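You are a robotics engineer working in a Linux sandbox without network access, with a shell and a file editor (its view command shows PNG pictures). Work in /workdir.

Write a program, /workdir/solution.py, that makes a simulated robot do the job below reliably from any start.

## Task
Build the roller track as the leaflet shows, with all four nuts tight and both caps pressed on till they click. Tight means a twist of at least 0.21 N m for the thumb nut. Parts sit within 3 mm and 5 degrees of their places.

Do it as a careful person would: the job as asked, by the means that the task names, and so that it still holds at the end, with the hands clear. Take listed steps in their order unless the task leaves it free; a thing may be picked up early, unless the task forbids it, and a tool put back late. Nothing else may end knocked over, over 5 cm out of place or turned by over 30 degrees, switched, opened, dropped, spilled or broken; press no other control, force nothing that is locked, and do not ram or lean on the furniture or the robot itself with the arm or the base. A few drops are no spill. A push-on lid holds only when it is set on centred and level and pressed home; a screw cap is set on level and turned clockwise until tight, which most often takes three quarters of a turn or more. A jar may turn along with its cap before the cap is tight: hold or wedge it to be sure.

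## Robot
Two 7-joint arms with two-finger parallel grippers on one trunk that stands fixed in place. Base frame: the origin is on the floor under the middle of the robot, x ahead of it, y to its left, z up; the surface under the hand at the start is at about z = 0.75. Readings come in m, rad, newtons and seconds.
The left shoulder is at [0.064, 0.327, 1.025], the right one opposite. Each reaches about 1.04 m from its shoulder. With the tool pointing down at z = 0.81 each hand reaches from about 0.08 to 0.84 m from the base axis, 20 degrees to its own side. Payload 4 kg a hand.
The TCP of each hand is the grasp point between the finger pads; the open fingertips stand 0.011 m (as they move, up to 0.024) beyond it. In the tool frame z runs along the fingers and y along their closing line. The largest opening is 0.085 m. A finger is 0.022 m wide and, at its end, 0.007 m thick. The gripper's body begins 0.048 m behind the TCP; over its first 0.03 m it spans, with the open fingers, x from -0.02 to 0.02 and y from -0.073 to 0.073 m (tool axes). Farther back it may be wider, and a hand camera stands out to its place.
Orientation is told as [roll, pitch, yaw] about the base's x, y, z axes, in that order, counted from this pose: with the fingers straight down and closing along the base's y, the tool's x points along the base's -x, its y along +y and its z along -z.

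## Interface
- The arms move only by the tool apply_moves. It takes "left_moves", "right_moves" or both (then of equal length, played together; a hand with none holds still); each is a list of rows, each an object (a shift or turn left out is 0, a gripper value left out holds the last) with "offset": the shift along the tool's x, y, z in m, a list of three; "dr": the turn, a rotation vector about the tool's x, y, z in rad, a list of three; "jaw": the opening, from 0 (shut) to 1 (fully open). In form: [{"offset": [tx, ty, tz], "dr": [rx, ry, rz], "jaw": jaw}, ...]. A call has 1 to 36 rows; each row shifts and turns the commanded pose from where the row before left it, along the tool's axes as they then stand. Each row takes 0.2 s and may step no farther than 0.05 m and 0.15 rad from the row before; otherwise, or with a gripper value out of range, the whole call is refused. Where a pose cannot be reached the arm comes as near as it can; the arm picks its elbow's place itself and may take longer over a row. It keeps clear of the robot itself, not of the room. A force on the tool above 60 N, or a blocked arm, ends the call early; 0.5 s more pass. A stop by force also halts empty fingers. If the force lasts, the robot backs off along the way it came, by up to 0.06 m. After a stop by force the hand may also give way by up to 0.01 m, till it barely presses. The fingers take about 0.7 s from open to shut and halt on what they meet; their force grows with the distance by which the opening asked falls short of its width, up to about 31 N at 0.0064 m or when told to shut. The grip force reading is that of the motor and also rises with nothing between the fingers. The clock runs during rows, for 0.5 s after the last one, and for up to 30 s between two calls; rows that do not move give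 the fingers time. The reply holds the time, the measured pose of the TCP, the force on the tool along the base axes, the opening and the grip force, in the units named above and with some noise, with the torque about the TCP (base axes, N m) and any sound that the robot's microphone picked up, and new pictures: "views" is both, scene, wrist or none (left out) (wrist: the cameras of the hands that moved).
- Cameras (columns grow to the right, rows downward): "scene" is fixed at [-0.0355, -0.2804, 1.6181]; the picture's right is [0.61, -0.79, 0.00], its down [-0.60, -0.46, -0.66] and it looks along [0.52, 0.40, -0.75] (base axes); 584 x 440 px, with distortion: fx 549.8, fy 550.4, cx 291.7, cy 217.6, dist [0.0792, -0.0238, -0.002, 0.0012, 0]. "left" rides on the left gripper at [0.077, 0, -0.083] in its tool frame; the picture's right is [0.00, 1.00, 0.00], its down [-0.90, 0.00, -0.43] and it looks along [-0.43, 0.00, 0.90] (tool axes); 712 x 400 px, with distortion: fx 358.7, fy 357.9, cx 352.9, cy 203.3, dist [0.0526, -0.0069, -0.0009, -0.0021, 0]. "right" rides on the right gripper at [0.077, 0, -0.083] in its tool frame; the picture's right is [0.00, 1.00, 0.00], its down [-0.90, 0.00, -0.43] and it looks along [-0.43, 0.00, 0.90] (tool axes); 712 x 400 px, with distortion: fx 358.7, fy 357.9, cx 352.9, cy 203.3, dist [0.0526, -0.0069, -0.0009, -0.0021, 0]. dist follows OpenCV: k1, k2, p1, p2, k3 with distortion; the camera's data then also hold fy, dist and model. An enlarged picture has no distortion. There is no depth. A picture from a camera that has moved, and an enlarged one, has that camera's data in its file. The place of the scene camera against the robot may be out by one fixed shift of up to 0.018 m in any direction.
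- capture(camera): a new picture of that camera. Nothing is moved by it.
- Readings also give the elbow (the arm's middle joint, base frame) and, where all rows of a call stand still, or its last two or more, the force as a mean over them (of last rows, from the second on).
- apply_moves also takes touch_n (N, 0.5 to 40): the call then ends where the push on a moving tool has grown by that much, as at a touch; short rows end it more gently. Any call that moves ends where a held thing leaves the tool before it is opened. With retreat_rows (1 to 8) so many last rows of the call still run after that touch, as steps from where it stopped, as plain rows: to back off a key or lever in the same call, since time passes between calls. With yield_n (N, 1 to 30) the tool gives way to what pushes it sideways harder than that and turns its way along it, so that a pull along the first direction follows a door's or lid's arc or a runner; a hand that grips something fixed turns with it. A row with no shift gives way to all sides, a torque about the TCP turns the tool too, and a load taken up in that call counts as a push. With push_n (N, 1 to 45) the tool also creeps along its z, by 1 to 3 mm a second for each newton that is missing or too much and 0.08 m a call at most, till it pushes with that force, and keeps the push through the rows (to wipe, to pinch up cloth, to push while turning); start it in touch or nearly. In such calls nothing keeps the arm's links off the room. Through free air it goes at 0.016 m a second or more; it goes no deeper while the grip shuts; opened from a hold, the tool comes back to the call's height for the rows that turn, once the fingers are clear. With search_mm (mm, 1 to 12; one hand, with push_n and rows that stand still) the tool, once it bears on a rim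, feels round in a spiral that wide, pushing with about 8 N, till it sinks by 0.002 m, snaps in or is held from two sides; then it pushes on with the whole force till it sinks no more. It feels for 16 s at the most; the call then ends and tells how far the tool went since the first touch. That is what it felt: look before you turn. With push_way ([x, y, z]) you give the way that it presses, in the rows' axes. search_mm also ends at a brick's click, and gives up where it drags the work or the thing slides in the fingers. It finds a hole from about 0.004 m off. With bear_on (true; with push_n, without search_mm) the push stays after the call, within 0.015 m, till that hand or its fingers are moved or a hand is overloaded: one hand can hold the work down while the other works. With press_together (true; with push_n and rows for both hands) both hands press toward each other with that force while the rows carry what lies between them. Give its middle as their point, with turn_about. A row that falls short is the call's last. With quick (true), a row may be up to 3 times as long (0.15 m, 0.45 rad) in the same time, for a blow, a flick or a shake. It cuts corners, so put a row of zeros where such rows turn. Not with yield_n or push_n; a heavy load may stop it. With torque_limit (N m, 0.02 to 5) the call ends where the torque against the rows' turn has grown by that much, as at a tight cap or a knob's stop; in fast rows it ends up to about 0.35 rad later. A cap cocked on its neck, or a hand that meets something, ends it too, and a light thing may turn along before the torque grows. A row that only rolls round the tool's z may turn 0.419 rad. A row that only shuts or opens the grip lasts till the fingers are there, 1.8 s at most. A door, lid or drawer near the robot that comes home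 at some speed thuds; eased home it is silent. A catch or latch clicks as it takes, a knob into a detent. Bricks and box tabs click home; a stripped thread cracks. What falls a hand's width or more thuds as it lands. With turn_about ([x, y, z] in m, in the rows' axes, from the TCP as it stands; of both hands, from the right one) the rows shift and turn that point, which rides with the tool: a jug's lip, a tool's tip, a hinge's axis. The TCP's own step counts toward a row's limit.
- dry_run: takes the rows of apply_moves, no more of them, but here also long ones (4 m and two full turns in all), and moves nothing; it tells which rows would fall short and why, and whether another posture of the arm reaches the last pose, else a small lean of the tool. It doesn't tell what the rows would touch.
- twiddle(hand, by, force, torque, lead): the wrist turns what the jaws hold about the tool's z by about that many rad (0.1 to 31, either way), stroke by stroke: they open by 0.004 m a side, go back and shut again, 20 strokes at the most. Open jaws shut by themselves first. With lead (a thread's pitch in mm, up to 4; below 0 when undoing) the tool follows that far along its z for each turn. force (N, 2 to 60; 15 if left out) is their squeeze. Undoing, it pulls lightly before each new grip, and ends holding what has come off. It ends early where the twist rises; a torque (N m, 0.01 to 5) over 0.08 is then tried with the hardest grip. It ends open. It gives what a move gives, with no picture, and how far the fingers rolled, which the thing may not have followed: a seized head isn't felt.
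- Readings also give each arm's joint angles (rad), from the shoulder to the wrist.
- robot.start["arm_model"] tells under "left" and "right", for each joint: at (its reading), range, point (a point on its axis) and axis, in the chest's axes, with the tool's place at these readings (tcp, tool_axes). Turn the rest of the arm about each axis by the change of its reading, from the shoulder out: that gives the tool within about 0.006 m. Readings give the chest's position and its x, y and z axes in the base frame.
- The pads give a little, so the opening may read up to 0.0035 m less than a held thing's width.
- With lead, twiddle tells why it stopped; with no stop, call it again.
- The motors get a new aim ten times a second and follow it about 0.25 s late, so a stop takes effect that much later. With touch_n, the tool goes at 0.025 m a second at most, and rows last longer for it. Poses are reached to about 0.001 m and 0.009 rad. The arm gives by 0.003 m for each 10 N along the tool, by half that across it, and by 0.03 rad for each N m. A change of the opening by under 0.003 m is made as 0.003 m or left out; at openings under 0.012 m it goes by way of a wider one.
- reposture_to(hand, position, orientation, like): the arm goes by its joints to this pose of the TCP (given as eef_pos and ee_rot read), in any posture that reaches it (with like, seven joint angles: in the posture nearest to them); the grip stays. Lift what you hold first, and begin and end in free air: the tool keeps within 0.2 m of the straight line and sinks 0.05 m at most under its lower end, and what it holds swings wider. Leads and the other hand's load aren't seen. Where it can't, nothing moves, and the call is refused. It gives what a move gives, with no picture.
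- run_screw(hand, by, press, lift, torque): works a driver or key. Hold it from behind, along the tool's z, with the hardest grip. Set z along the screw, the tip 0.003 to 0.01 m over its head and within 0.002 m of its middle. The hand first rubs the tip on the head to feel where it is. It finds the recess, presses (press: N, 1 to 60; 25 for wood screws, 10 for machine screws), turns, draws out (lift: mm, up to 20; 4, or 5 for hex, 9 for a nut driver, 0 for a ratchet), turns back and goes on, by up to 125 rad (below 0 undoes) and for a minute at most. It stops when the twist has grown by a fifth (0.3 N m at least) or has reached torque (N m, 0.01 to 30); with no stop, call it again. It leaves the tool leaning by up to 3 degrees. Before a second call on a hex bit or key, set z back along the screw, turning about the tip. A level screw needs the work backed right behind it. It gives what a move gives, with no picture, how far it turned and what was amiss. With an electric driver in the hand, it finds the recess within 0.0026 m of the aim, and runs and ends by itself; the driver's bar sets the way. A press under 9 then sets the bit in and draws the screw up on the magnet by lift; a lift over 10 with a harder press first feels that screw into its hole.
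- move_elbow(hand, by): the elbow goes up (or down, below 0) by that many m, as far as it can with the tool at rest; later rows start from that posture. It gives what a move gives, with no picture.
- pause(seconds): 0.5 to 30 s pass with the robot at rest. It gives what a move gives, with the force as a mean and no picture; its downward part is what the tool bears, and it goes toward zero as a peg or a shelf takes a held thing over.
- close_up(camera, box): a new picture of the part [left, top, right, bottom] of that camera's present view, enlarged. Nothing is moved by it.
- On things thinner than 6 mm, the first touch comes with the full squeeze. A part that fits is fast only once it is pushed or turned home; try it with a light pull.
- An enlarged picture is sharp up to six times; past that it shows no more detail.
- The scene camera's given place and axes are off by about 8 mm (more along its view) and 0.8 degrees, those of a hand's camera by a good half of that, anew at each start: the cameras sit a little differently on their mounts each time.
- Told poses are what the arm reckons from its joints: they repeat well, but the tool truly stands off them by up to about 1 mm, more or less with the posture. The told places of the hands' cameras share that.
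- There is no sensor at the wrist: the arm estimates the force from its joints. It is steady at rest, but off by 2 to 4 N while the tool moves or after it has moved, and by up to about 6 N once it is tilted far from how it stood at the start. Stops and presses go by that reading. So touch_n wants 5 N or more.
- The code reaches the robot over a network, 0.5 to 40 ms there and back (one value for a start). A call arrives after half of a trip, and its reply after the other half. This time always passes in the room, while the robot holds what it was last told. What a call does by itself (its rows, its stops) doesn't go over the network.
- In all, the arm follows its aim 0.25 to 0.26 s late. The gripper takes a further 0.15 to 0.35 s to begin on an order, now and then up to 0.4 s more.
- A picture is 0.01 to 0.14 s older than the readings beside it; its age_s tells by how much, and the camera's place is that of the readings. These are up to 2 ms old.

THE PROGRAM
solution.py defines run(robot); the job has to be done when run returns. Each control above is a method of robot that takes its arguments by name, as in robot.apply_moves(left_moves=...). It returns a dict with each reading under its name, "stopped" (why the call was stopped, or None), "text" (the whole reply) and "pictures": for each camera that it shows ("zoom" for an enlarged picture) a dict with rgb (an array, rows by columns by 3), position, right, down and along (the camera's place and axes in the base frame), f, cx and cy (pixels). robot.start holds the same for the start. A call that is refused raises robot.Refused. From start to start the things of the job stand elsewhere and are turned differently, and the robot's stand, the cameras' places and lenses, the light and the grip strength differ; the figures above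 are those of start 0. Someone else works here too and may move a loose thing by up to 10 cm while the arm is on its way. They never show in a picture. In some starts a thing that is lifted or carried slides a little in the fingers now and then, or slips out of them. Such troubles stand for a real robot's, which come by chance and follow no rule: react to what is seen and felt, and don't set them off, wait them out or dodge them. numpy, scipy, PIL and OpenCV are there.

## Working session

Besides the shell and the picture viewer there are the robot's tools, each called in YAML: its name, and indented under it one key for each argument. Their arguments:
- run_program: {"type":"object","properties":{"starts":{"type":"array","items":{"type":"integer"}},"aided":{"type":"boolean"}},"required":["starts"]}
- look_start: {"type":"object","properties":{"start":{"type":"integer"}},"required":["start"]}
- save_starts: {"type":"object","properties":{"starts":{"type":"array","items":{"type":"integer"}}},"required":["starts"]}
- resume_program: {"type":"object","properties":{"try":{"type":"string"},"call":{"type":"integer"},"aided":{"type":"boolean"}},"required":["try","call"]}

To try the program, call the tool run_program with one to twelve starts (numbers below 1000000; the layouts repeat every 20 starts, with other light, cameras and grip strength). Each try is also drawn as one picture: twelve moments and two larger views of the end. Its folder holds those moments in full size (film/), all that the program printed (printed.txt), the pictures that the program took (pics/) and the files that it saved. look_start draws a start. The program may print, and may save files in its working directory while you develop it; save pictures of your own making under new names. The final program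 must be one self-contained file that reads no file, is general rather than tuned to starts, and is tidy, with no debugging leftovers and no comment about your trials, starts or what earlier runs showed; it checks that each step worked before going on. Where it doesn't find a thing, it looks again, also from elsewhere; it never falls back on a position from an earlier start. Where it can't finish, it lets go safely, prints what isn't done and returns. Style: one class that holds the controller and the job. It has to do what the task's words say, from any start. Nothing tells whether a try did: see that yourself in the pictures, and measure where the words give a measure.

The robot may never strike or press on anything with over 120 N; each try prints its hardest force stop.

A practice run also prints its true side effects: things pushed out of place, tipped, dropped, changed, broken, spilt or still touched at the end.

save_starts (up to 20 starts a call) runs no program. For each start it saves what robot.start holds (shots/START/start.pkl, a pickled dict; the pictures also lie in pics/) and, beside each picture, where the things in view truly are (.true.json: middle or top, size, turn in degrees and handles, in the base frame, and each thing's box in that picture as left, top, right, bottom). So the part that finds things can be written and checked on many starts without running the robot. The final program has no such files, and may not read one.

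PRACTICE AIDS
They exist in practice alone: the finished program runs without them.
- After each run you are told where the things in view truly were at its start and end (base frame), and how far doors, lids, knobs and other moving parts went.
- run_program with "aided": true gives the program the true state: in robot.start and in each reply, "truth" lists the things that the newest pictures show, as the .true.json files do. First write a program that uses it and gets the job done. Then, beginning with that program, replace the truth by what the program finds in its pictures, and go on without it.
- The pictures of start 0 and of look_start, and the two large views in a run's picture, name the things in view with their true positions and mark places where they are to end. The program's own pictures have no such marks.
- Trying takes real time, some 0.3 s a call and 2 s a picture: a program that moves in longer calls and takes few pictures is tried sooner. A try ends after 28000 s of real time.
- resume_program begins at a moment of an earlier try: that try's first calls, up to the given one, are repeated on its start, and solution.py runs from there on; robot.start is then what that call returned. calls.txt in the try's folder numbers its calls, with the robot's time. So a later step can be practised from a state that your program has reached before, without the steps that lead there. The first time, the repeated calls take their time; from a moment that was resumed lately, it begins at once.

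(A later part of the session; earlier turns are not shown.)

```bash
cd /workdir; cat src/b_vision.py src/c_motion.py
```

```text
    # ------------------------------------------------------------ measuring in pictures

    def make_view(self, hand, picture):
        told = np.eye(4)
        told[:3, 3] = picture['position']
        told[:3, :3] = Rotation.from_matrix(np.column_stack([picture[k] for k in ('right', 'down', 'along')])).as_matrix()
        tool = self.tool(hand)
        return Record(hand=hand, told=told, tool=tool, lens=picture.get('dist', np.zeros(5)),
                      rgb=cv2.GaussianBlur(np.asarray(picture['rgb'], np.float32), (0, 0), 0.7),
                      focal=np.array([picture['f'], picture.get('fy', picture['f'])]),
                      middle=np.array([picture['cx'], picture['cy']]),
                      fingers=[faces_at(tool, each) for each in finger_blocks(self.opening(hand))])

    def camera(self, view):
        return view.told @ self.mount[view.hand]

    def balance(self, hand, views):
        """Scales a camera's colours by the wood, which fills most of its pictures."""
        rgb = np.vstack([view.rgb[:240:4, ::4].reshape(-1, 3) for view in views])
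        wood = rgb[(rgb[:, 0] > 1.1 * rgb[:, 2]) & (rgb[:, 0] < 2 * rgb[:, 2])]
        self.gain[hand] = (np.array([1.1, 1, 0.8]) / np.median(wood, axis=0)).astype(np.float32)

    def solids_near(self, part):
        """The faces of the other known things that may hide a part."""
        return [faces_at(other.pose, each) for other in self.known() if other is not part
                for each in other.kind.pieces
                if norm(placed(other.pose, each.corners.mean(0)) - part.pose[:3, 3]) < 0.25]

    def trace(self, kind, where, view, reach, screens):
        """Looks for the outline of a part within `reach` of where it should show.

        Gives, for each point of it that should be in sight: its place, the outward direction across the line of
        sight, the size of a pixel there, how far out the edge lies (nan if none), and how like the paint it is beyond.
        """
        camera = self.camera(view)
        eye, found = camera[:3, 3], []
        for paint, edges in kind.outline.items():
            points, (ways, lefts, rights) = placed(where, edges[:, 0]), edges[:, 1:].swapaxes(0, 1) @ where[:3, :3].T
            sight = points - eye
            facing = -dot(unit(sight), np.array([lefts, rights]))
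            side = 1 * (facing[0] > 0) - 1 * (facing[1] > 0)
            side[(facing.max(0) < GLANCING) & (dot(lefts, rights) < 0.5)] = 0
            pixels, depth = project(view, camera, points)
            keep = np.flatnonzero((side != 0) & inside(view, pixels, 5) & (norm(np.cross(unit(sight), ways), axis=1) > 0.2))
            for each in kind.pieces:
                enter, leave = span(faces_at(where, each), eye, sight[keep], -0.0002)
                keep = keep[(enter > leave) | ((enter > 0.999) & (paint != each.paint))]
            for faces in view.fingers + screens:
                enter, leave = span(faces, eye, sight[keep], 0.0005)
                keep = keep[(enter > leave) | (enter > 0.99)]
            if len(keep):
                outward = unit(np.cross(sight[keep], ways[keep])) * side[keep, None]
                pixel = depth[keep] / view.focal[0]
                offset, beyond = self.edge_offsets(view, paint, points[keep], ways[keep], outward, pixel, reach)
                found.append(np.column_stack([points[keep], outward, pixel, offset, beyond * (paint != 'rim')]))
        return np.vstack(found) if found else np.zeros((0, 9))

    def edge_offsets(self, view, paint, points, ways, outward, pixel, reach):
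        """Where, along short lines across an outline, the paint gives way, and how like it their outer ends are."""
        reach = np.maximum(reach, 2.5 * pixel)
        step = np.maximum(0.5 * pixel, reach / 24)
        half, gap = int(np.median(reach / step)) + 1, max(2, int(np.median(2 * pixel / step)))
        marks = np.arange(-half - gap, half + gap + 1)
        lines = points[:, None] + (step[:, None] * marks)[..., None] * outward[:, None]
        spread = ways * np.maximum(1.3 * pixel, 0.0003)[:, None]
        camera = self.camera(view)
        rgb = np.mean([sample(view.rgb, project(view, camera, lines + k * spread[:, None])[0]) for k in (-1, 0, 1)], 0)
        rgb *= self.gain[view.hand]
        like = likeness(rgb, paint)
        drop = like[:, :-2 * gap] - like[:, 2 * gap:]
        drop = np.clip(abs(drop) if paint == 'rim' else drop, 0, 1)
        change = (rgb[:, 2:] - rgb[:, :-2])[:, gap - 1:len(marks) - gap - 1]
        if paint in ('blue', 'yellow', 'red'):
            tone = unit(np.sum(rgb * like[..., None] ** 4, axis=1, keepdims=True))
            change = change - 0.85 * tone * dot(change, tone)[..., None]    # mere shading makes no outline
        change = norm(change, axis=2)
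        marks = marks[gap:-gap]
        best = np.argmax(drop * np.sqrt(change) * (1 - 0.4 * (marks / half) ** 2), axis=1)
        rows = np.arange(len(best))
        peak = change * (abs(marks - marks[best, None]) <= gap)
        peak = np.clip(peak - 0.7 * peak.max(1, keepdims=True), 0, None) + 1e-12
        offset = step * (peak @ marks) / peak.sum(1)
        return np.where((drop[rows, best] > 0.2) & (abs(offset) < reach), offset, np.nan), like[:, -1]

    def fit(self, kind, start, views, spread, reach, screens=(), axes=np.eye(3), slide=(0, 0, 0), tune=False):
        """The pose near `start` at which a part's outline matches the views best.

        `spread` tells how far (3 shifts, 3 turns, along `axes`) it may be from `start`; the search begins `slide`
        away. With `tune`, the camera's place on the hand is fitted too. The outline may show a little swollen or shrunk.
        `support` is the share of the outline in sight that was found, `spill` the share with more of the paint outside.
        """
        spread = np.r_[spread, np.array([6e-3] * 3 + [0.012] * 3) * (1 if tune else 1e-6), 0.5]
        basis = block_diag(np.kron(np.eye(4), axes), 1)
        stiffness = basis @ np.diag(spread ** -2.0) @ basis.T
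        where, total = nudged(start, slide), np.r_[slide, np.zeros(10)]
        for reach in [*np.geomspace(reach, 0.001, 2 + int(2.5 * np.log(reach / 0.001))), 0.001]:
            traces = [self.trace(kind, where, view, reach, list(screens)) for view in views]
            slopes, offsets, weights = [], [], []
            for view, trace in zip(views, traces):
                trace, camera = trace[np.isfinite(trace[:, 7])], self.camera(view)
                points, outward, pixel = trace[:, :3], trace[:, 3:6], trace[:, 6]
                slopes.append(np.column_stack([
                    outward, np.cross(points - where[:3, 3], outward), -outward @ camera[:3, :3],
                    np.cross(camera[:3, 3] - points, outward) @ camera[:3, :3], pixel]))
                offsets.append(trace[:, 7] - total[12] * pixel)
                weights.append(1 / (1.5 * pixel + 0.0002) ** 2 / (1 + len(trace) / 100))
            slopes, offsets, weights = np.vstack(slopes), np.concatenate(offsets), np.concatenate(weights)
            change = np.zeros(13)
            for scale in (1, 0.5, 0.3, 0.25, 0.25):
                weighted = slopes.T * weights / (1 + ((offsets - slopes @ change) / (scale * reach + 0.0003)) ** 2)
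                change = np.linalg.solve(weighted @ slopes + stiffness, weighted @ offsets - stiffness @ total)
            total += change
            where = nudged(where, change[:3], change[3:6])
            if tune:
                self.mount[views[0].hand] = self.mount[views[0].hand] @ pose(change[6:9], change[9:12])
        hits = [np.exp(-0.5 * (np.nan_to_num(t[:, 7], nan=1) / (0.0004 + t[:, 6])) ** 2) for t in traces]
        hit = np.concatenate(hits)
        return Record(pose=where, support=hit.sum() / (len(hit) + 4), evidence=np.sum(hit - 0.5), spill=np.vstack(traces)[:, 8].sum() / (len(hit) + 4),
                      last_support=hits[-1].sum() / (len(hits[-1]) + 4))

    def top_view(self, views, height, pictures):
        """The mean of pictures, as seen on a level plane from above, and how many of them show each cell."""
        points = np.dstack([self.grid, np.full(self.grid.shape[:2], height)])
        total, count = 0, 0
        for view, picture in zip(views, pictures):
            camera = self.camera(view)
            clear = np.ones(view.rgb.shape[:2], np.float32)
            for each in finger_blocks(FULL_OPENING):
                corners = project(view, camera, placed(view.tool, each.corners))[0]
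                cv2.fillConvexPoly(clear, cv2.convexHull(np.clip(corners, -2000, 2000).astype(np.int32)), 0)
            pixels, _ = project(view, camera, points)
            steep = unit(camera[:3, 3] - points)[..., 2]
            weight = sample(cv2.erode(clear, np.ones((15, 15))), pixels) * inside(view, pixels) * steep ** 6 * (steep > 0.6)
            total, count = total + sample(picture, pixels) * weight, count + weight
        return (total / (count + 1e-6)).astype(np.float32), count

    def candidates(self, kind, views, height, paints):
        """Poses, likeliest first, at which a patch of a part's colour and size shows on a level plane."""
        masks = [np.max([likeness(view.rgb * self.gain[view.hand], paint) for paint in paints], 0) ** 2 for view in views]
        top, _ = self.top_view(views, height, masks)
        length, width = kind.plan_size
        cells = int((np.hypot(length, width) / 2 + 0.012) / CELL)
        offsets = CELL * np.dstack(np.mgrid[-cells:cells + 1, -cells:cells + 1])
        yaws = np.arange(0, np.pi, np.pi / 48) if length != width else np.zeros(1)
        scores = []
        for yaw in yaws:
            along, across = np.moveaxis(abs(offsets @ pose(turn=yaw * UP)[:2, :2]), -1, 0)
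            out = np.hypot(along, across) - length / 2 if length == width else np.maximum(along - length / 2, across - width / 2)
            body = (out < 0) & (out > -0.022)
            beside = ~body & (out < 0.012) & (out > -0.04)
            scores.append(cv2.filter2D(top, -1, (body / body.sum() - beside / beside.sum()).astype(np.float32)))
        score, found = np.max(scores, 0), []
        while score.max() > 0.25 and len(found) < 14:
            cell = np.unravel_index(np.argmax(score), score.shape)
            yaw = yaws[np.argmax([each[cell] for each in scores])]
            found.append(nudged(pose((*self.grid[cell], height), turn_of(kind.rests[0])), turn=yaw * UP))
            along, across = np.moveaxis(abs((self.grid - self.grid[cell]) @ pose(turn=yaw * UP)[:2, :2]), -1, 0)
            score[(along < 0.6 * length + 0.005) & (across < 0.6 * width + 0.005)] = 0
        return found

    # ------------------------------------------------------------ moving

    def call(self, control, **arguments):
        reply = getattr(self.robot, control)(**arguments)
        if 'left_eef_pos' in reply:
            self.state = reply
        return reply

    def tool(self, hand):
        turn = Rotation.from_euler('xyz', self.state[hand + '_ee_rot']).as_rotvec()
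        return pose(self.state[hand + '_eef_pos'], turn) @ FINGERS_DOWN

    def opening(self, hand):
        return self.state[hand + '_width']

    def posture(self, hand, tools):
        """The arm's bearing, stretch, wrist bend and wrist twist at tool poses, with the elbow up."""
        along = tools[..., :3, 2]
        way = tools[..., :3, 3] - self.hand_length * along - self.shoulder[hand]
        stretch = norm(way, axis=-1)
        cosine = np.clip((self.forearm ** 2 + stretch ** 2 - self.upper_arm ** 2) / (2 * self.forearm * stretch), -1, 1)
        downward = unit(np.cross(np.cross(way, -UP), way))
        forearm = cosine[..., None] * unit(way) + np.sqrt(1 - cosine ** 2)[..., None] * downward
        twist = np.arctan2(-dot(forearm, tools[..., :3, 1]), -dot(forearm, tools[..., :3, 0])) % (2 * np.pi)
        return Record(bearing=np.arctan2(way[..., 1], way[..., 0]), way=way, twist=twist,
                      bend=np.arccos(np.clip(dot(forearm, along), -1, 1)))

    def strain(self, hand, tools, lift=0.0):
        """How awkward tool poses are for an arm; infinite where it cannot take them and rise from them by `lift`."""
        arm = self.posture(hand, tools)
        spare = self.upper_arm + self.forearm - 0.008 - norm(arm.way + lift * UP, axis=-1)
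        lean, twist = np.arccos(np.clip(-tools[..., 2, 2], -1, 1)), abs(arm.twist - np.pi)
        cost = 3 * lean ** 2 + 0.6 * ramp(spare, 0.04, 0) ** 2 + ramp(twist, 1.8, 2.7) ** 2 + 0.03 * twist
        possible = ((spare > 0) & (norm(arm.way[..., :2], axis=-1) > 0.24) & (twist < 2.7)
                    & (arm.bend > 0.4) & (arm.bend < 1.9) & (lean < 1.14))
        return np.where(possible, cost, np.inf)

    def within_reach(self, hand, tool):
        """A tool pose, drawn toward the shoulder as far as needed."""
        way = self.posture(hand, tool).way
        level = np.sqrt((self.upper_arm + self.forearm - 0.015) ** 2 - way[2] ** 2)
        return nudged(tool, -unit(way * [1, 1, 0]) * max(0, norm(way[:2]) - level))

    def move(self, hand, *targets, step=0.045, jaw=None, **options):
        """Takes the tool through poses in straight lines, and says why if it was stopped."""
        now, rows = self.tool(hand), []
        twist = np.pi - SIDE[hand] * self.state[hand + '_joint angles'][6]
        here = np.hstack([now[:3, 3], *yaw_and_lean(now, self.posture(hand, now).bearing + twist)])
        for target in targets:
            arm = self.posture(hand, target)
            there = np.hstack([target[:3, 3], *yaw_and_lean(target, arm.bearing + arm.twist)])
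            change = there - here
            count = int(max(norm(change[:3]) / step, (abs(change[3]) + norm(change[4:])) / 0.14)) + 1
            for each in np.linspace(here, there, count + 1)[1:]:
                then = tool_pose(each[:3], each[3], each[4:])
                rows.append({'offset': (inv(now) @ then)[:3, 3].tolist(), 'dr': turn_of(inv(now) @ then).tolist()})
                now = then
            here = there
        if jaw is not None:
            rows[0]['jaw'] = min(jaw / FULL_OPENING, 1.0)
        self.parked.discard(hand)
        for first in range(0, len(rows), 36):
            stopped = self.call('apply_moves', **{hand + '_moves': rows[first:first + 36]}, **options)['stopped']
            if stopped:
                return stopped
        return None

    def glide(self, hand, *targets, **options):
        """A move through free air, which has to arrive."""
        stopped = self.move(hand, *targets, **options)
        error = inv(self.tool(hand)) @ targets[-1]
        if stopped or norm(error[:3, 3]) > 0.008 or norm(turn_of(error)) > 0.05:
            raise RuntimeError(f'the {hand} hand did not get where it was going ({stopped})')

    def travel(self, hand, target, jaw=None):
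        """Goes to a pose by way of a height that clears the work, with the other arm out of the way."""
        for other in SIDE.keys() - {hand}:
            self.park(other)
        now = self.tool(hand)
        error = inv(now) @ target
        if norm((target - now)[:2, 3]) < 0.015 and norm(turn_of(error)) < 0.15:
            return self.glide(hand, target, jaw=jaw)
        ceiling = self.surface + TRAVEL
        if self.held:
            ceiling += max(0, -min(placed(each @ self.held.grip, self.held.part.kind.corners)[:, 2].min() - each[2, 3]
                                   for each in (now, target)) - 0.04)
        over = [self.within_reach(hand, raised(each, ceiling - each[2, 3])) if each[2, 3] < ceiling - 0.005 else each
                for each in (now, target)]
        self.glide(hand, *(over[1:] if over[0] is now else over), jaw=jaw)
        if over[1] is not target:
            self.glide(hand, target, step=0.03)

    def push(self, hand, force, **options):
        """Presses straight down with a force, and gives the reply's text."""
        way = (-UP @ self.tool(hand)[:3, :3]).tolist()
        return self.call('apply_moves', **{hand + '_moves': [{}] * 8}, push_n=force, push_way=way, **options)['text']

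    def set_jaws(self, hand, opening):
        self.call('apply_moves', **{hand + '_moves': [{'jaw': min(opening / FULL_OPENING, 1.0)}]})

    def park(self, hand):
        """Takes an arm to its own side and gives it the posture that the plans count on."""
        if hand in self.parked:
            return
        now, spot = self.tool(hand), np.array([0.4, 0.5 * SIDE[hand], TABLE + 0.28])
        if now[2, 3] < self.surface + TRAVEL + 0.06:
            self.move(hand, self.within_reach(hand, raised(now, self.surface + TRAVEL + 0.07 - now[2, 3])))
        like = [-1.0, 0.4, -0.5, 1.6, 0.2, 1.3, 1.8]
        self.call('reposture_to', hand=hand, position=spot.tolist(), orientation=[0, 0, QUARTER * SIDE[hand]], like=like)
        self.parked.add(hand)

    def look(self, hand, part=None):
        """A view from a hand's camera, enlarged round a part if one is given."""
        if part is None:
            return self.make_view(hand, self.call('capture', camera=hand)['pictures'][hand])
        wide = self.make_view(hand, self.robot.start['pictures'][hand])
        camera = self.tool(hand) @ self.on_tool[hand] @ self.mount[hand]
        pixels, depth = project(wide, camera, placed(part.pose, part.kind.corners))
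        size, margin = np.array(wide.rgb.shape[1::-1]), 0.014 * wide.focal[0] / np.median(depth)
        low, high = np.clip([pixels.min(0) - margin, pixels.max(0) + margin], 0, size)
        half = size * np.clip(np.max((high - low) / size), 0.25, 1) / 2
        middle = np.clip((low + high) / 2, half, size - half)
        box = [int(each) for each in (*(middle - half), *(middle + half))]
        return self.make_view(hand, self.call('close_up', camera=hand, box=box)['pictures']['zoom'])
```

```bash
cd /workdir; cat src/d_world.py src/e_plan.py
```

```text
    # ------------------------------------------------------------ knowing where things are

    def known(self):
        return [self.frame] + self.parts if self.frame else []

    def seated(self, kind=None):
        return [part for part in self.parts if part.seat is not None and (kind is None or part.kind is kind)]

    def survey(self):
        """Looks over the whole table with both hands, each time from other places, and finds the frame and the parts."""
        self.overview = []
        ahead = (0, 0.08, -0.08)[self.surveys % 3]
        self.surveys += 1
        for hand in ('right', 'left'):
            for x, y, yaw in ((0.5, 0.34, 1.57), (0.54, 0.16, 1.57), (0.54, -0.02, 1.57), (0.42, 0.08, 0.2)):
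                spot = tool_pose((x + ahead, y * SIDE[hand], TABLE + 0.29), yaw * SIDE[hand])
                self.travel(hand, self.within_reach(hand, spot), jaw=FULL_OPENING)
                self.overview.append(self.look(hand))
            if hand not in self.calibrated:
                self.balance(hand, self.overview[-4:])
                self.find_frame()
                self.calibrate(hand)
        self.find_frame()
        self.back_edge = max(self.back_edge, self.frame.pose[0, 3] + 0.11)
        self.review_seats()
        for kind in LEAFLET_ORDER:
            self.find_loose(kind)

    def review_seats(self):
        """Forgets the loose parts, and those of the uppermost kind that the overview does not show in their seats."""
        uppermost = max((ORDER_OF[part.kind.name] for part in self.put_in.values()), default=0)
        self.parts = []
        for part in sorted(self.put_in.values(), key=lambda each: ORDER_OF[each.kind.name]):
            part.pose = self.frame.pose @ part.seat
            part.views = self.best_views(part.pose[:3, 3])
            fastened = part.home or part.turned > 3
            if fastened or ORDER_OF[part.kind.name] < uppermost or self.sits(part, part.seat):
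                self.parts.append(part)

    def sits(self, part, seat):
        """Whether its views show a part in a seat."""
        where = self.frame.pose @ seat
        fit = self.fit(part.kind, where, part.views, [0.002] * 3 + [0.03] * 3, 0.004, self.solids_near(part))
        error = inv(where) @ fit.pose
        return fit.support > 0.45 and norm(error[:3, 3]) < 0.0035 and norm(turn_of(error)) < 0.06

    def loaded_frame(self):
        """The frame's shape, with what is seated on it and the shade under its rollers as things that hide its outline."""
        load = [faces_at(part.seat, each) for part in self.seated() for each in part.kind.pieces]
        load += [faces_at(pose(part.seat[:3, 3] * Y), SHADE) for part in self.seated(ROLLER)]
        return Record(**{**vars(FRAME), 'pieces': FRAME.pieces + [Record(faces=faces, paint=None) for faces in load]})

    def find_frame(self):
        paints = ['blue'] + [kind.paint for kind in (RAIL, STOP) if self.seated(kind)]
        guesses = [nudged(guess, (self.surface - guess[2, 3]) * UP, turn * UP) for turn in (0, np.pi)
                   for guess in self.candidates(FRAME, self.overview, self.surface + 0.04, paints)[:2]]
        spread = [0.02, 0.02, 1e-5 if self.calibrated else 0.01, 1e-5, 1e-5, 0.1]
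        fits = [self.fit(self.loaded_frame(), guess, self.overview, spread, 0.015)
                for guess in guesses + ([self.frame.pose] if self.frame else [])]
        if not fits or max(fit.support for fit in fits) < 0.2:
            raise RuntimeError('the frame is not in sight')
        self.move_frame(max(fits, key=lambda fit: fit.evidence).pose)

    def move_frame(self, where):
        self.frame = self.frame or Record(kind=FRAME)
        self.frame.pose = pose(where[:3, 3], np.arctan2(where[1, 0], where[0, 0]) * UP)
        for part in self.seated():
            part.pose = self.frame.pose @ part.seat

    def calibrate(self, hand):
        """Finds how a camera sits on its hand, from views of the frame from several sides."""
        side, middle = SIDE[hand], self.frame.pose[:3, 3] + 0.03 * UP
        bearing = self.posture(hand, tool_pose(middle, 0)).bearing
        views = [view for view in self.overview if view.hand == hand]
        for twist, lean in ((0.8, (0, 0)), (1.6, (-0.5, 0)), (2.4, (0, 0.45)), (3.9, (0, 0))):
            tool = tool_pose(middle, bearing + twist * side)
            tool = tool @ pose(turn=(lean[1] * side, lean[0], 0))
            camera = tool @ self.on_tool[hand]
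            aim = camera[:3, 3] + 0.27 * unit(camera[:3, 2] - 0.15 * camera[:3, 1])
            self.travel(hand, self.within_reach(hand, nudged(tool, middle - aim)))
            views.append(self.look(hand))
        for twist in (1.5 * np.pi, 0.5 * np.pi):
            self.travel(hand, self.within_reach(hand, tool_pose(middle + 0.09 * UP, bearing + twist)))
            views.append(self.look(hand))
        self.match_camera(hand, views)

    def match_camera(self, hand, views):
        """Fits the frame, with its pegs at either end, together with the place of a camera on its hand."""
        matches, spread = [], [0.02, 0.02, 1e-5 if self.calibrated else 0.02, 0.001, 0.001, 0.1]
        for turn in (0, np.pi):
            where, self.mount[hand] = nudged(self.frame.pose, turn=turn * UP), np.eye(4)
            for reach in (0.015, 0.008, 0.003):
                fit = self.fit(FRAME, where, views, spread, reach, tune=True)
                where = fit.pose
            matches.append((fit, self.mount[hand]))
        fit, self.mount[hand] = max(matches, key=lambda match: match[0].evidence)
        if fit.support < 0.7:
            self.mount[hand] = np.eye(4)
            raise RuntimeError(f'the {hand} camera could not be matched to the frame')
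        self.move_frame(fit.pose)
        self.surface = fit.pose[2, 3]
        self.calibrated.add(hand)

    def track_frame(self, view):
        """Follows small shifts of the frame, which stands loose, where a view shows enough of it."""
        screens = [faces_at(part.pose, each) for part in self.parts if part.seat is None for each in part.kind.pieces]
        if self.held:
            screens += [faces_at(view.tool @ self.held.grip, each) for each in self.held.part.kind.pieces]
        for moved, needed in ((0.004, 0.55), (0.015, 0.8)):
            spread = [moved / 2, moved / 2, 1e-5, 1e-5, 1e-5, 2 * moved]
            fit = self.fit(self.loaded_frame(), self.frame.pose, [view], spread, moved, screens)
            if fit.support > needed:
                return self.move_frame(fit.pose)
        if fit.support < 0.25 and fit.evidence < -25:
            raise RuntimeError('the frame is not where it was')

    def find_loose(self, kind):
        """Adds the parts of a kind that show best in the overview, on the table or else on top of the work."""
        missing, found = len(kind.seats) - len(self.seated(kind)), []
        for lift in (0, 0.045) if missing else ():
            for guess in self.candidates(kind, self.overview, self.surface + kind.rests[0][2, 3] + lift, [kind.paint]):
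                part = Record(kind=kind, pose=guess, seat=None, home=False, turned=0.0, views=self.best_views(guess[:3, 3]))
                if not self.taken(part) and (not lift or self.on_frame(guess[:3, 3], 0.02)):
                    fit = self.identify(part)
                    found.append((fit.support - 1.5 * fit.spill, len(found), part))
        for score, _, part in sorted(found, reverse=True):
            if missing and score > (0.42 if kind is ROLLER else 0.55) and not self.taken(part):
                self.parts.append(part)
                missing -= 1

    def on_frame(self, points, margin):
        return np.all(abs(placed(inv(self.frame.pose), points)[..., :2]) < np.array(FRAME.plan_size) / 2 + margin, axis=-1)

    def best_views(self, point):
        """The views of the overview that show a point largest, past the fingers."""
        shown = []
        for view in self.overview:
            camera = self.camera(view)
            pixel, _ = project(view, camera, point)
            spans = [span(faces, camera[:3, 3], point - camera[:3, 3], 0.003) for faces in view.fingers]
            if inside(view, pixel, 15) and all(enter > leave for enter, leave in spans):
                shown.append((norm(point - camera[:3, 3]), len(shown), view))
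        return [view for _, _, view in sorted(shown)[:4]]

    def taken(self, part):
        """Whether a place is off the table's height or filled by something else that is known."""
        middle = part.pose[:3, 3]
        return not part.views or not -0.008 < middle[2] - self.surface < 0.11 or any(
            np.all(faces[:, :3] @ middle - faces[:, 3] < 0.003) for faces in self.solids_near(part))

    def identify(self, part):
        """Works out from its views where a loose part is and how it lies, preferring the plainest way that fits."""
        kind, screens = part.kind, self.solids_near(part)
        long = kind.plan_size[0] > 0.1
        shift = [0.01, 0.01, 0.004 if kind is ROLLER or len(part.views) < 2 else 0.01]

        def fit(guess, tilt, reach=0.004):
            return self.fit(kind, guess, part.views, shift + [tilt, tilt, 0.2], reach, screens)

        def better(best, others, margin):
            other = max(others, key=lambda each: each.evidence, default=best)
            return other if other.evidence > best.evidence + margin * (abs(best.evidence) + 25) else best

        first = fit(part.pose, 0.03, 0.012 if long else 0.006)
        lengthwise = first.pose[:3, 2 if kind.round else 0]
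        there = pose(first.pose[:3, 3], np.arctan2(lengthwise[1], lengthwise[0]) * UP)
        plainest = kind.rests[2 if kind is CAP and self.shows_bore(part.views, first.pose) else 0]
        best = fit(there @ pose(turn=turn_of(plainest)), 1e-5)
        doubtful = best.support < 0.75
        for rest in kind.rests[1:]:
            headed = abs(rest[2, 0]) < 0.5 if long else abs(rest[2, 2]) > 0.99
            guesses = there @ spins(1 if headed else 8) @ pose(turn=turn_of(rest)) if headed or doubtful else ()
            best = better(best, [fit(guess, 1e-5) for guess in guesses], 0.08)
        best = better(best, [fit(each.pose, 0.1 if long else 0.3) for each in (first, best)], 0.12)
        part.pose = self.unspun(best.pose) if kind.round else best.pose
        return best

    def shows_bore(self, views, cap):
        """Whether the top of a standing cap is dark in the middle, as it is with the mouth up."""
        rings = cap[:3, 3] + np.array([ring(radius, 0.006) for radius in (0.002, 0.006)])
        shades = [sample(view.rgb, project(view, self.camera(view), rings)[0]).mean((1, 2)) for view in views]
        return any(middle < 0.65 * border for middle, border in shades)

    @staticmethod
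    def unspun(where):
        """The pose of a round part, turned about its axis so that its y is level."""
        tilt, heading = np.arccos(np.clip(where[2, 2], -1, 1)), np.arctan2(where[1, 2], where[0, 2])
        return pose(where[:3, 3], heading * UP) @ pose(turn=tilt * Y)

    # ------------------------------------------------------------ planning grips

    def relief(self, without):
        """A height map of the other known things and of the board, or of the table round a part that lies flat on it."""
        heights = np.full(self.grid.shape[:2], self.surface, np.float32)
        bottom = placed(without.pose, without.kind.corners)[:, 2].min()
        if bottom < self.surface - 0.004 and abs(without.pose[2, :3]).max() > 0.995:
            heights[norm(self.grid - without.pose[:2, 3], axis=-1) < 0.06] = bottom
        for thing in self.known():
            for each in thing.kind.pieces if thing is not without else ():
                cells = self.cells(placed(thing.pose, each.corners))
                patch = tuple(slice(low, high + 1) for low, high in zip(np.min(cells, 1), np.max(cells, 1)))
                feet = np.dstack([self.grid[patch], 0 * heights[patch]])
                enter, leave = span(faces_at(thing.pose, each), feet, UP, 0.001)
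                heights[patch] = np.maximum(heights[patch], np.where(enter < leave, leave - 0.001, 0))
        return heights

    def cells(self, points):
        index = np.rint((points[:, :2] - self.grid[0, 0]) / CELL).astype(int)
        return tuple(np.clip(index, 0, np.array(self.grid.shape[:2]) - 1).T)

    def needed_lift(self, tool, fingers, heights):
        """By how much a tool pose has to be raised for the hand to clear everything."""
        tips, body = placed(tool, fingers), placed(tool, HAND_BODY)
        return max(0, np.max(heights[0][self.cells(tips)] - tips[:, 2]) + 0.0025,
                   np.max(heights[1][self.cells(body)] - body[:, 2]) + 0.004)

    def plan(self, part, goals, hands=tuple(SIDE), final=True):
        """The best way for one hand to take a part from where it lies to one of some poses, or None.

        A part goes to its seat (`final`) only in a grip about its middle that leans little.
        """
        kind, options = part.kind, []
        heights = self.relief(part)
        heights = heights, cv2.dilate(heights, np.ones((5, 5)))
        ends = [part.pose @ kind.twins, np.vstack([goal @ kind.twins for goal in goals])]
        shifts = (0,) if final or kind is not STOP else (0, 0.045)
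        for hand in hands:
            for roll, width in zip((0, QUARTER), kind.widths):
                for pitch, shift in np.ndindex(36, len(shifts)):
                    grip = pose((shifts[shift], 0, kind.waist), roll * X) @ pose(turn=np.radians(10 * pitch) * Y)
                    grip = grip @ pose((kind.bite - tip_length(width)) * UP)
                    costs = [self.end_costs(hand, kind, end, grip, lift)
                             for end, lift in zip(ends, (0.04, kind.entry + 0.01))]
                    costs[0] += 0.1 * abs(self.posture(hand, ends[0] @ grip).twist - self.posture(hand, self.tool(hand)).twist)
                    if final:
                        costs[1][(ends[1] @ grip)[:, 2, 2] > -0.75] = np.inf
                    cost = costs[0].min() + costs[1].min() + 0.15 * (hand in self.parked)
                    if np.isfinite(cost):
                        options.append((cost, len(options), hand, width, shifts[shift], grip, costs))
        best = None
        for cost, _, hand, width, shift, grip, costs in sorted(options):
            if best and cost > best.cost:
                break
            fingers = filling(finger_blocks(width + 0.011), 0.004)
            chosen, cost = [], cost - costs[0].min() - costs[1].min()
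            for end, strains in zip(ends, costs):
                order = [k for k in np.argsort(strains)[:16] if np.isfinite(strains[k])]
                lifts = np.array([self.needed_lift(end[k] @ grip, fingers, heights) for k in order])
                pick = np.argmin(strains[order] + 80 * lifts)
                chosen.append(end[order[pick]])
                grip = inv(chosen[-1]) @ raised(chosen[-1] @ grip, lifts[pick])
                cost += strains[order[pick]] + 80 * lifts[pick]
            waist = placed(inv(grip), np.array([shift, 0, kind.waist]))
            spare = tip_length(width) - waist[2] - kind.least_bite
            holds = spare >= 0 and abs(waist[0]) < 0.009 and abs(waist[1]) < 0.004
            if holds and self.body_clears(kind, grip) and (best is None or cost < best.cost):
                grip = grip @ pose(waist[1] * Y)
                best = Record(cost=cost, hand=hand, part=part, width=width, tool=chosen[0] @ grip, grip=inv(grip),
                              start=chosen[0], goal=chosen[1], final=final, spare=spare)
        return best

    def end_costs(self, hand, kind, places, grip, lift):
        """The cost of holding a part at each of some poses; the hand keeps on the robot's side of the work if it can."""
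        tools = places @ grip
        camera = tools @ np.array([0.1, 0, -0.1, 1])
        overhang = np.maximum(camera[:, 0], tools[:, 0, 3] + 0.075 * abs(tools[:, 0, 1])) - self.back_edge
        level = abs(tools[:, 2, 1]) < (0.6 if kind is ROLLER else 0.3)
        return np.where(level, self.strain(hand, tools, lift) + 8 * np.maximum(overhang, 0), np.inf)

    @staticmethod
    def body_clears(kind, grip):
        points = placed(grip, HAND_BODY)
        return not any(np.any(np.all(points @ each.faces[:, :3].T < each.faces[:, 3] + 0.002, axis=1))
                       for each in kind.pieces)

    def free_spots(self, part):
        """Places on bare, even wood, well away from everything else."""
        level = self.surface
        colours = np.dstack([self.top_view(self.overview, level, [
            np.log(view.rgb[..., k] * self.gain[view.hand][k] + 0.06) for view in self.overview])[0] for k in range(3)])
        seen = self.top_view(self.overview, level, [view.rgb[..., 0] for view in self.overview])[1] > 0.05
        rough = cv2.morphologyEx(colours, cv2.MORPH_GRADIENT, np.ones((3, 3))).max(2) > 0.12
        bare = seen & ~rough & (colours[..., 2] - colours[..., 0] < -0.15) & (self.relief(part) < level + 0.003)
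        room = CELL * cv2.distanceTransform(bare.astype(np.uint8), cv2.DIST_L2, 5)
        room[self.on_frame(np.dstack([self.grid, 0 * room]), 0)] = 0
        away = norm(self.grid - self.frame.pose[:2, 3] + (0.06, 0), axis=-1)
        score = np.minimum(room, 0.08) - 0.2 * away - 0.1 * norm(self.grid - part.pose[:2, 3], axis=-1)
        score[(room < 0.025) | (self.grid[..., 0] > self.back_edge - 0.03)] = -np.inf
        spots = []
        while np.isfinite(score.max()) and len(spots) < 3:
            spots.append(np.array([*self.grid[np.unravel_index(np.argmax(score), score.shape)], level]))
            score[norm(self.grid - spots[-1][:2], axis=-1) < 0.05] = -np.inf
        return spots

    def plan_turnover(self, part):
        """A way to lay a part on a free spot the right way up, or else a quarter turn nearer to that."""
        spots = self.free_spots(part)
        for rest in part.kind.rests[:2]:
            for spot in spots:
                plan = self.plan(part, pose(spot) @ spins(1 if part.kind.round and rest[2, 2] > 0.99 else 12) @ rest, final=False)
                if plan:
                    return plan
        raise RuntimeError(f'there is no way to grip the {part.kind.name} as it lies')
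```

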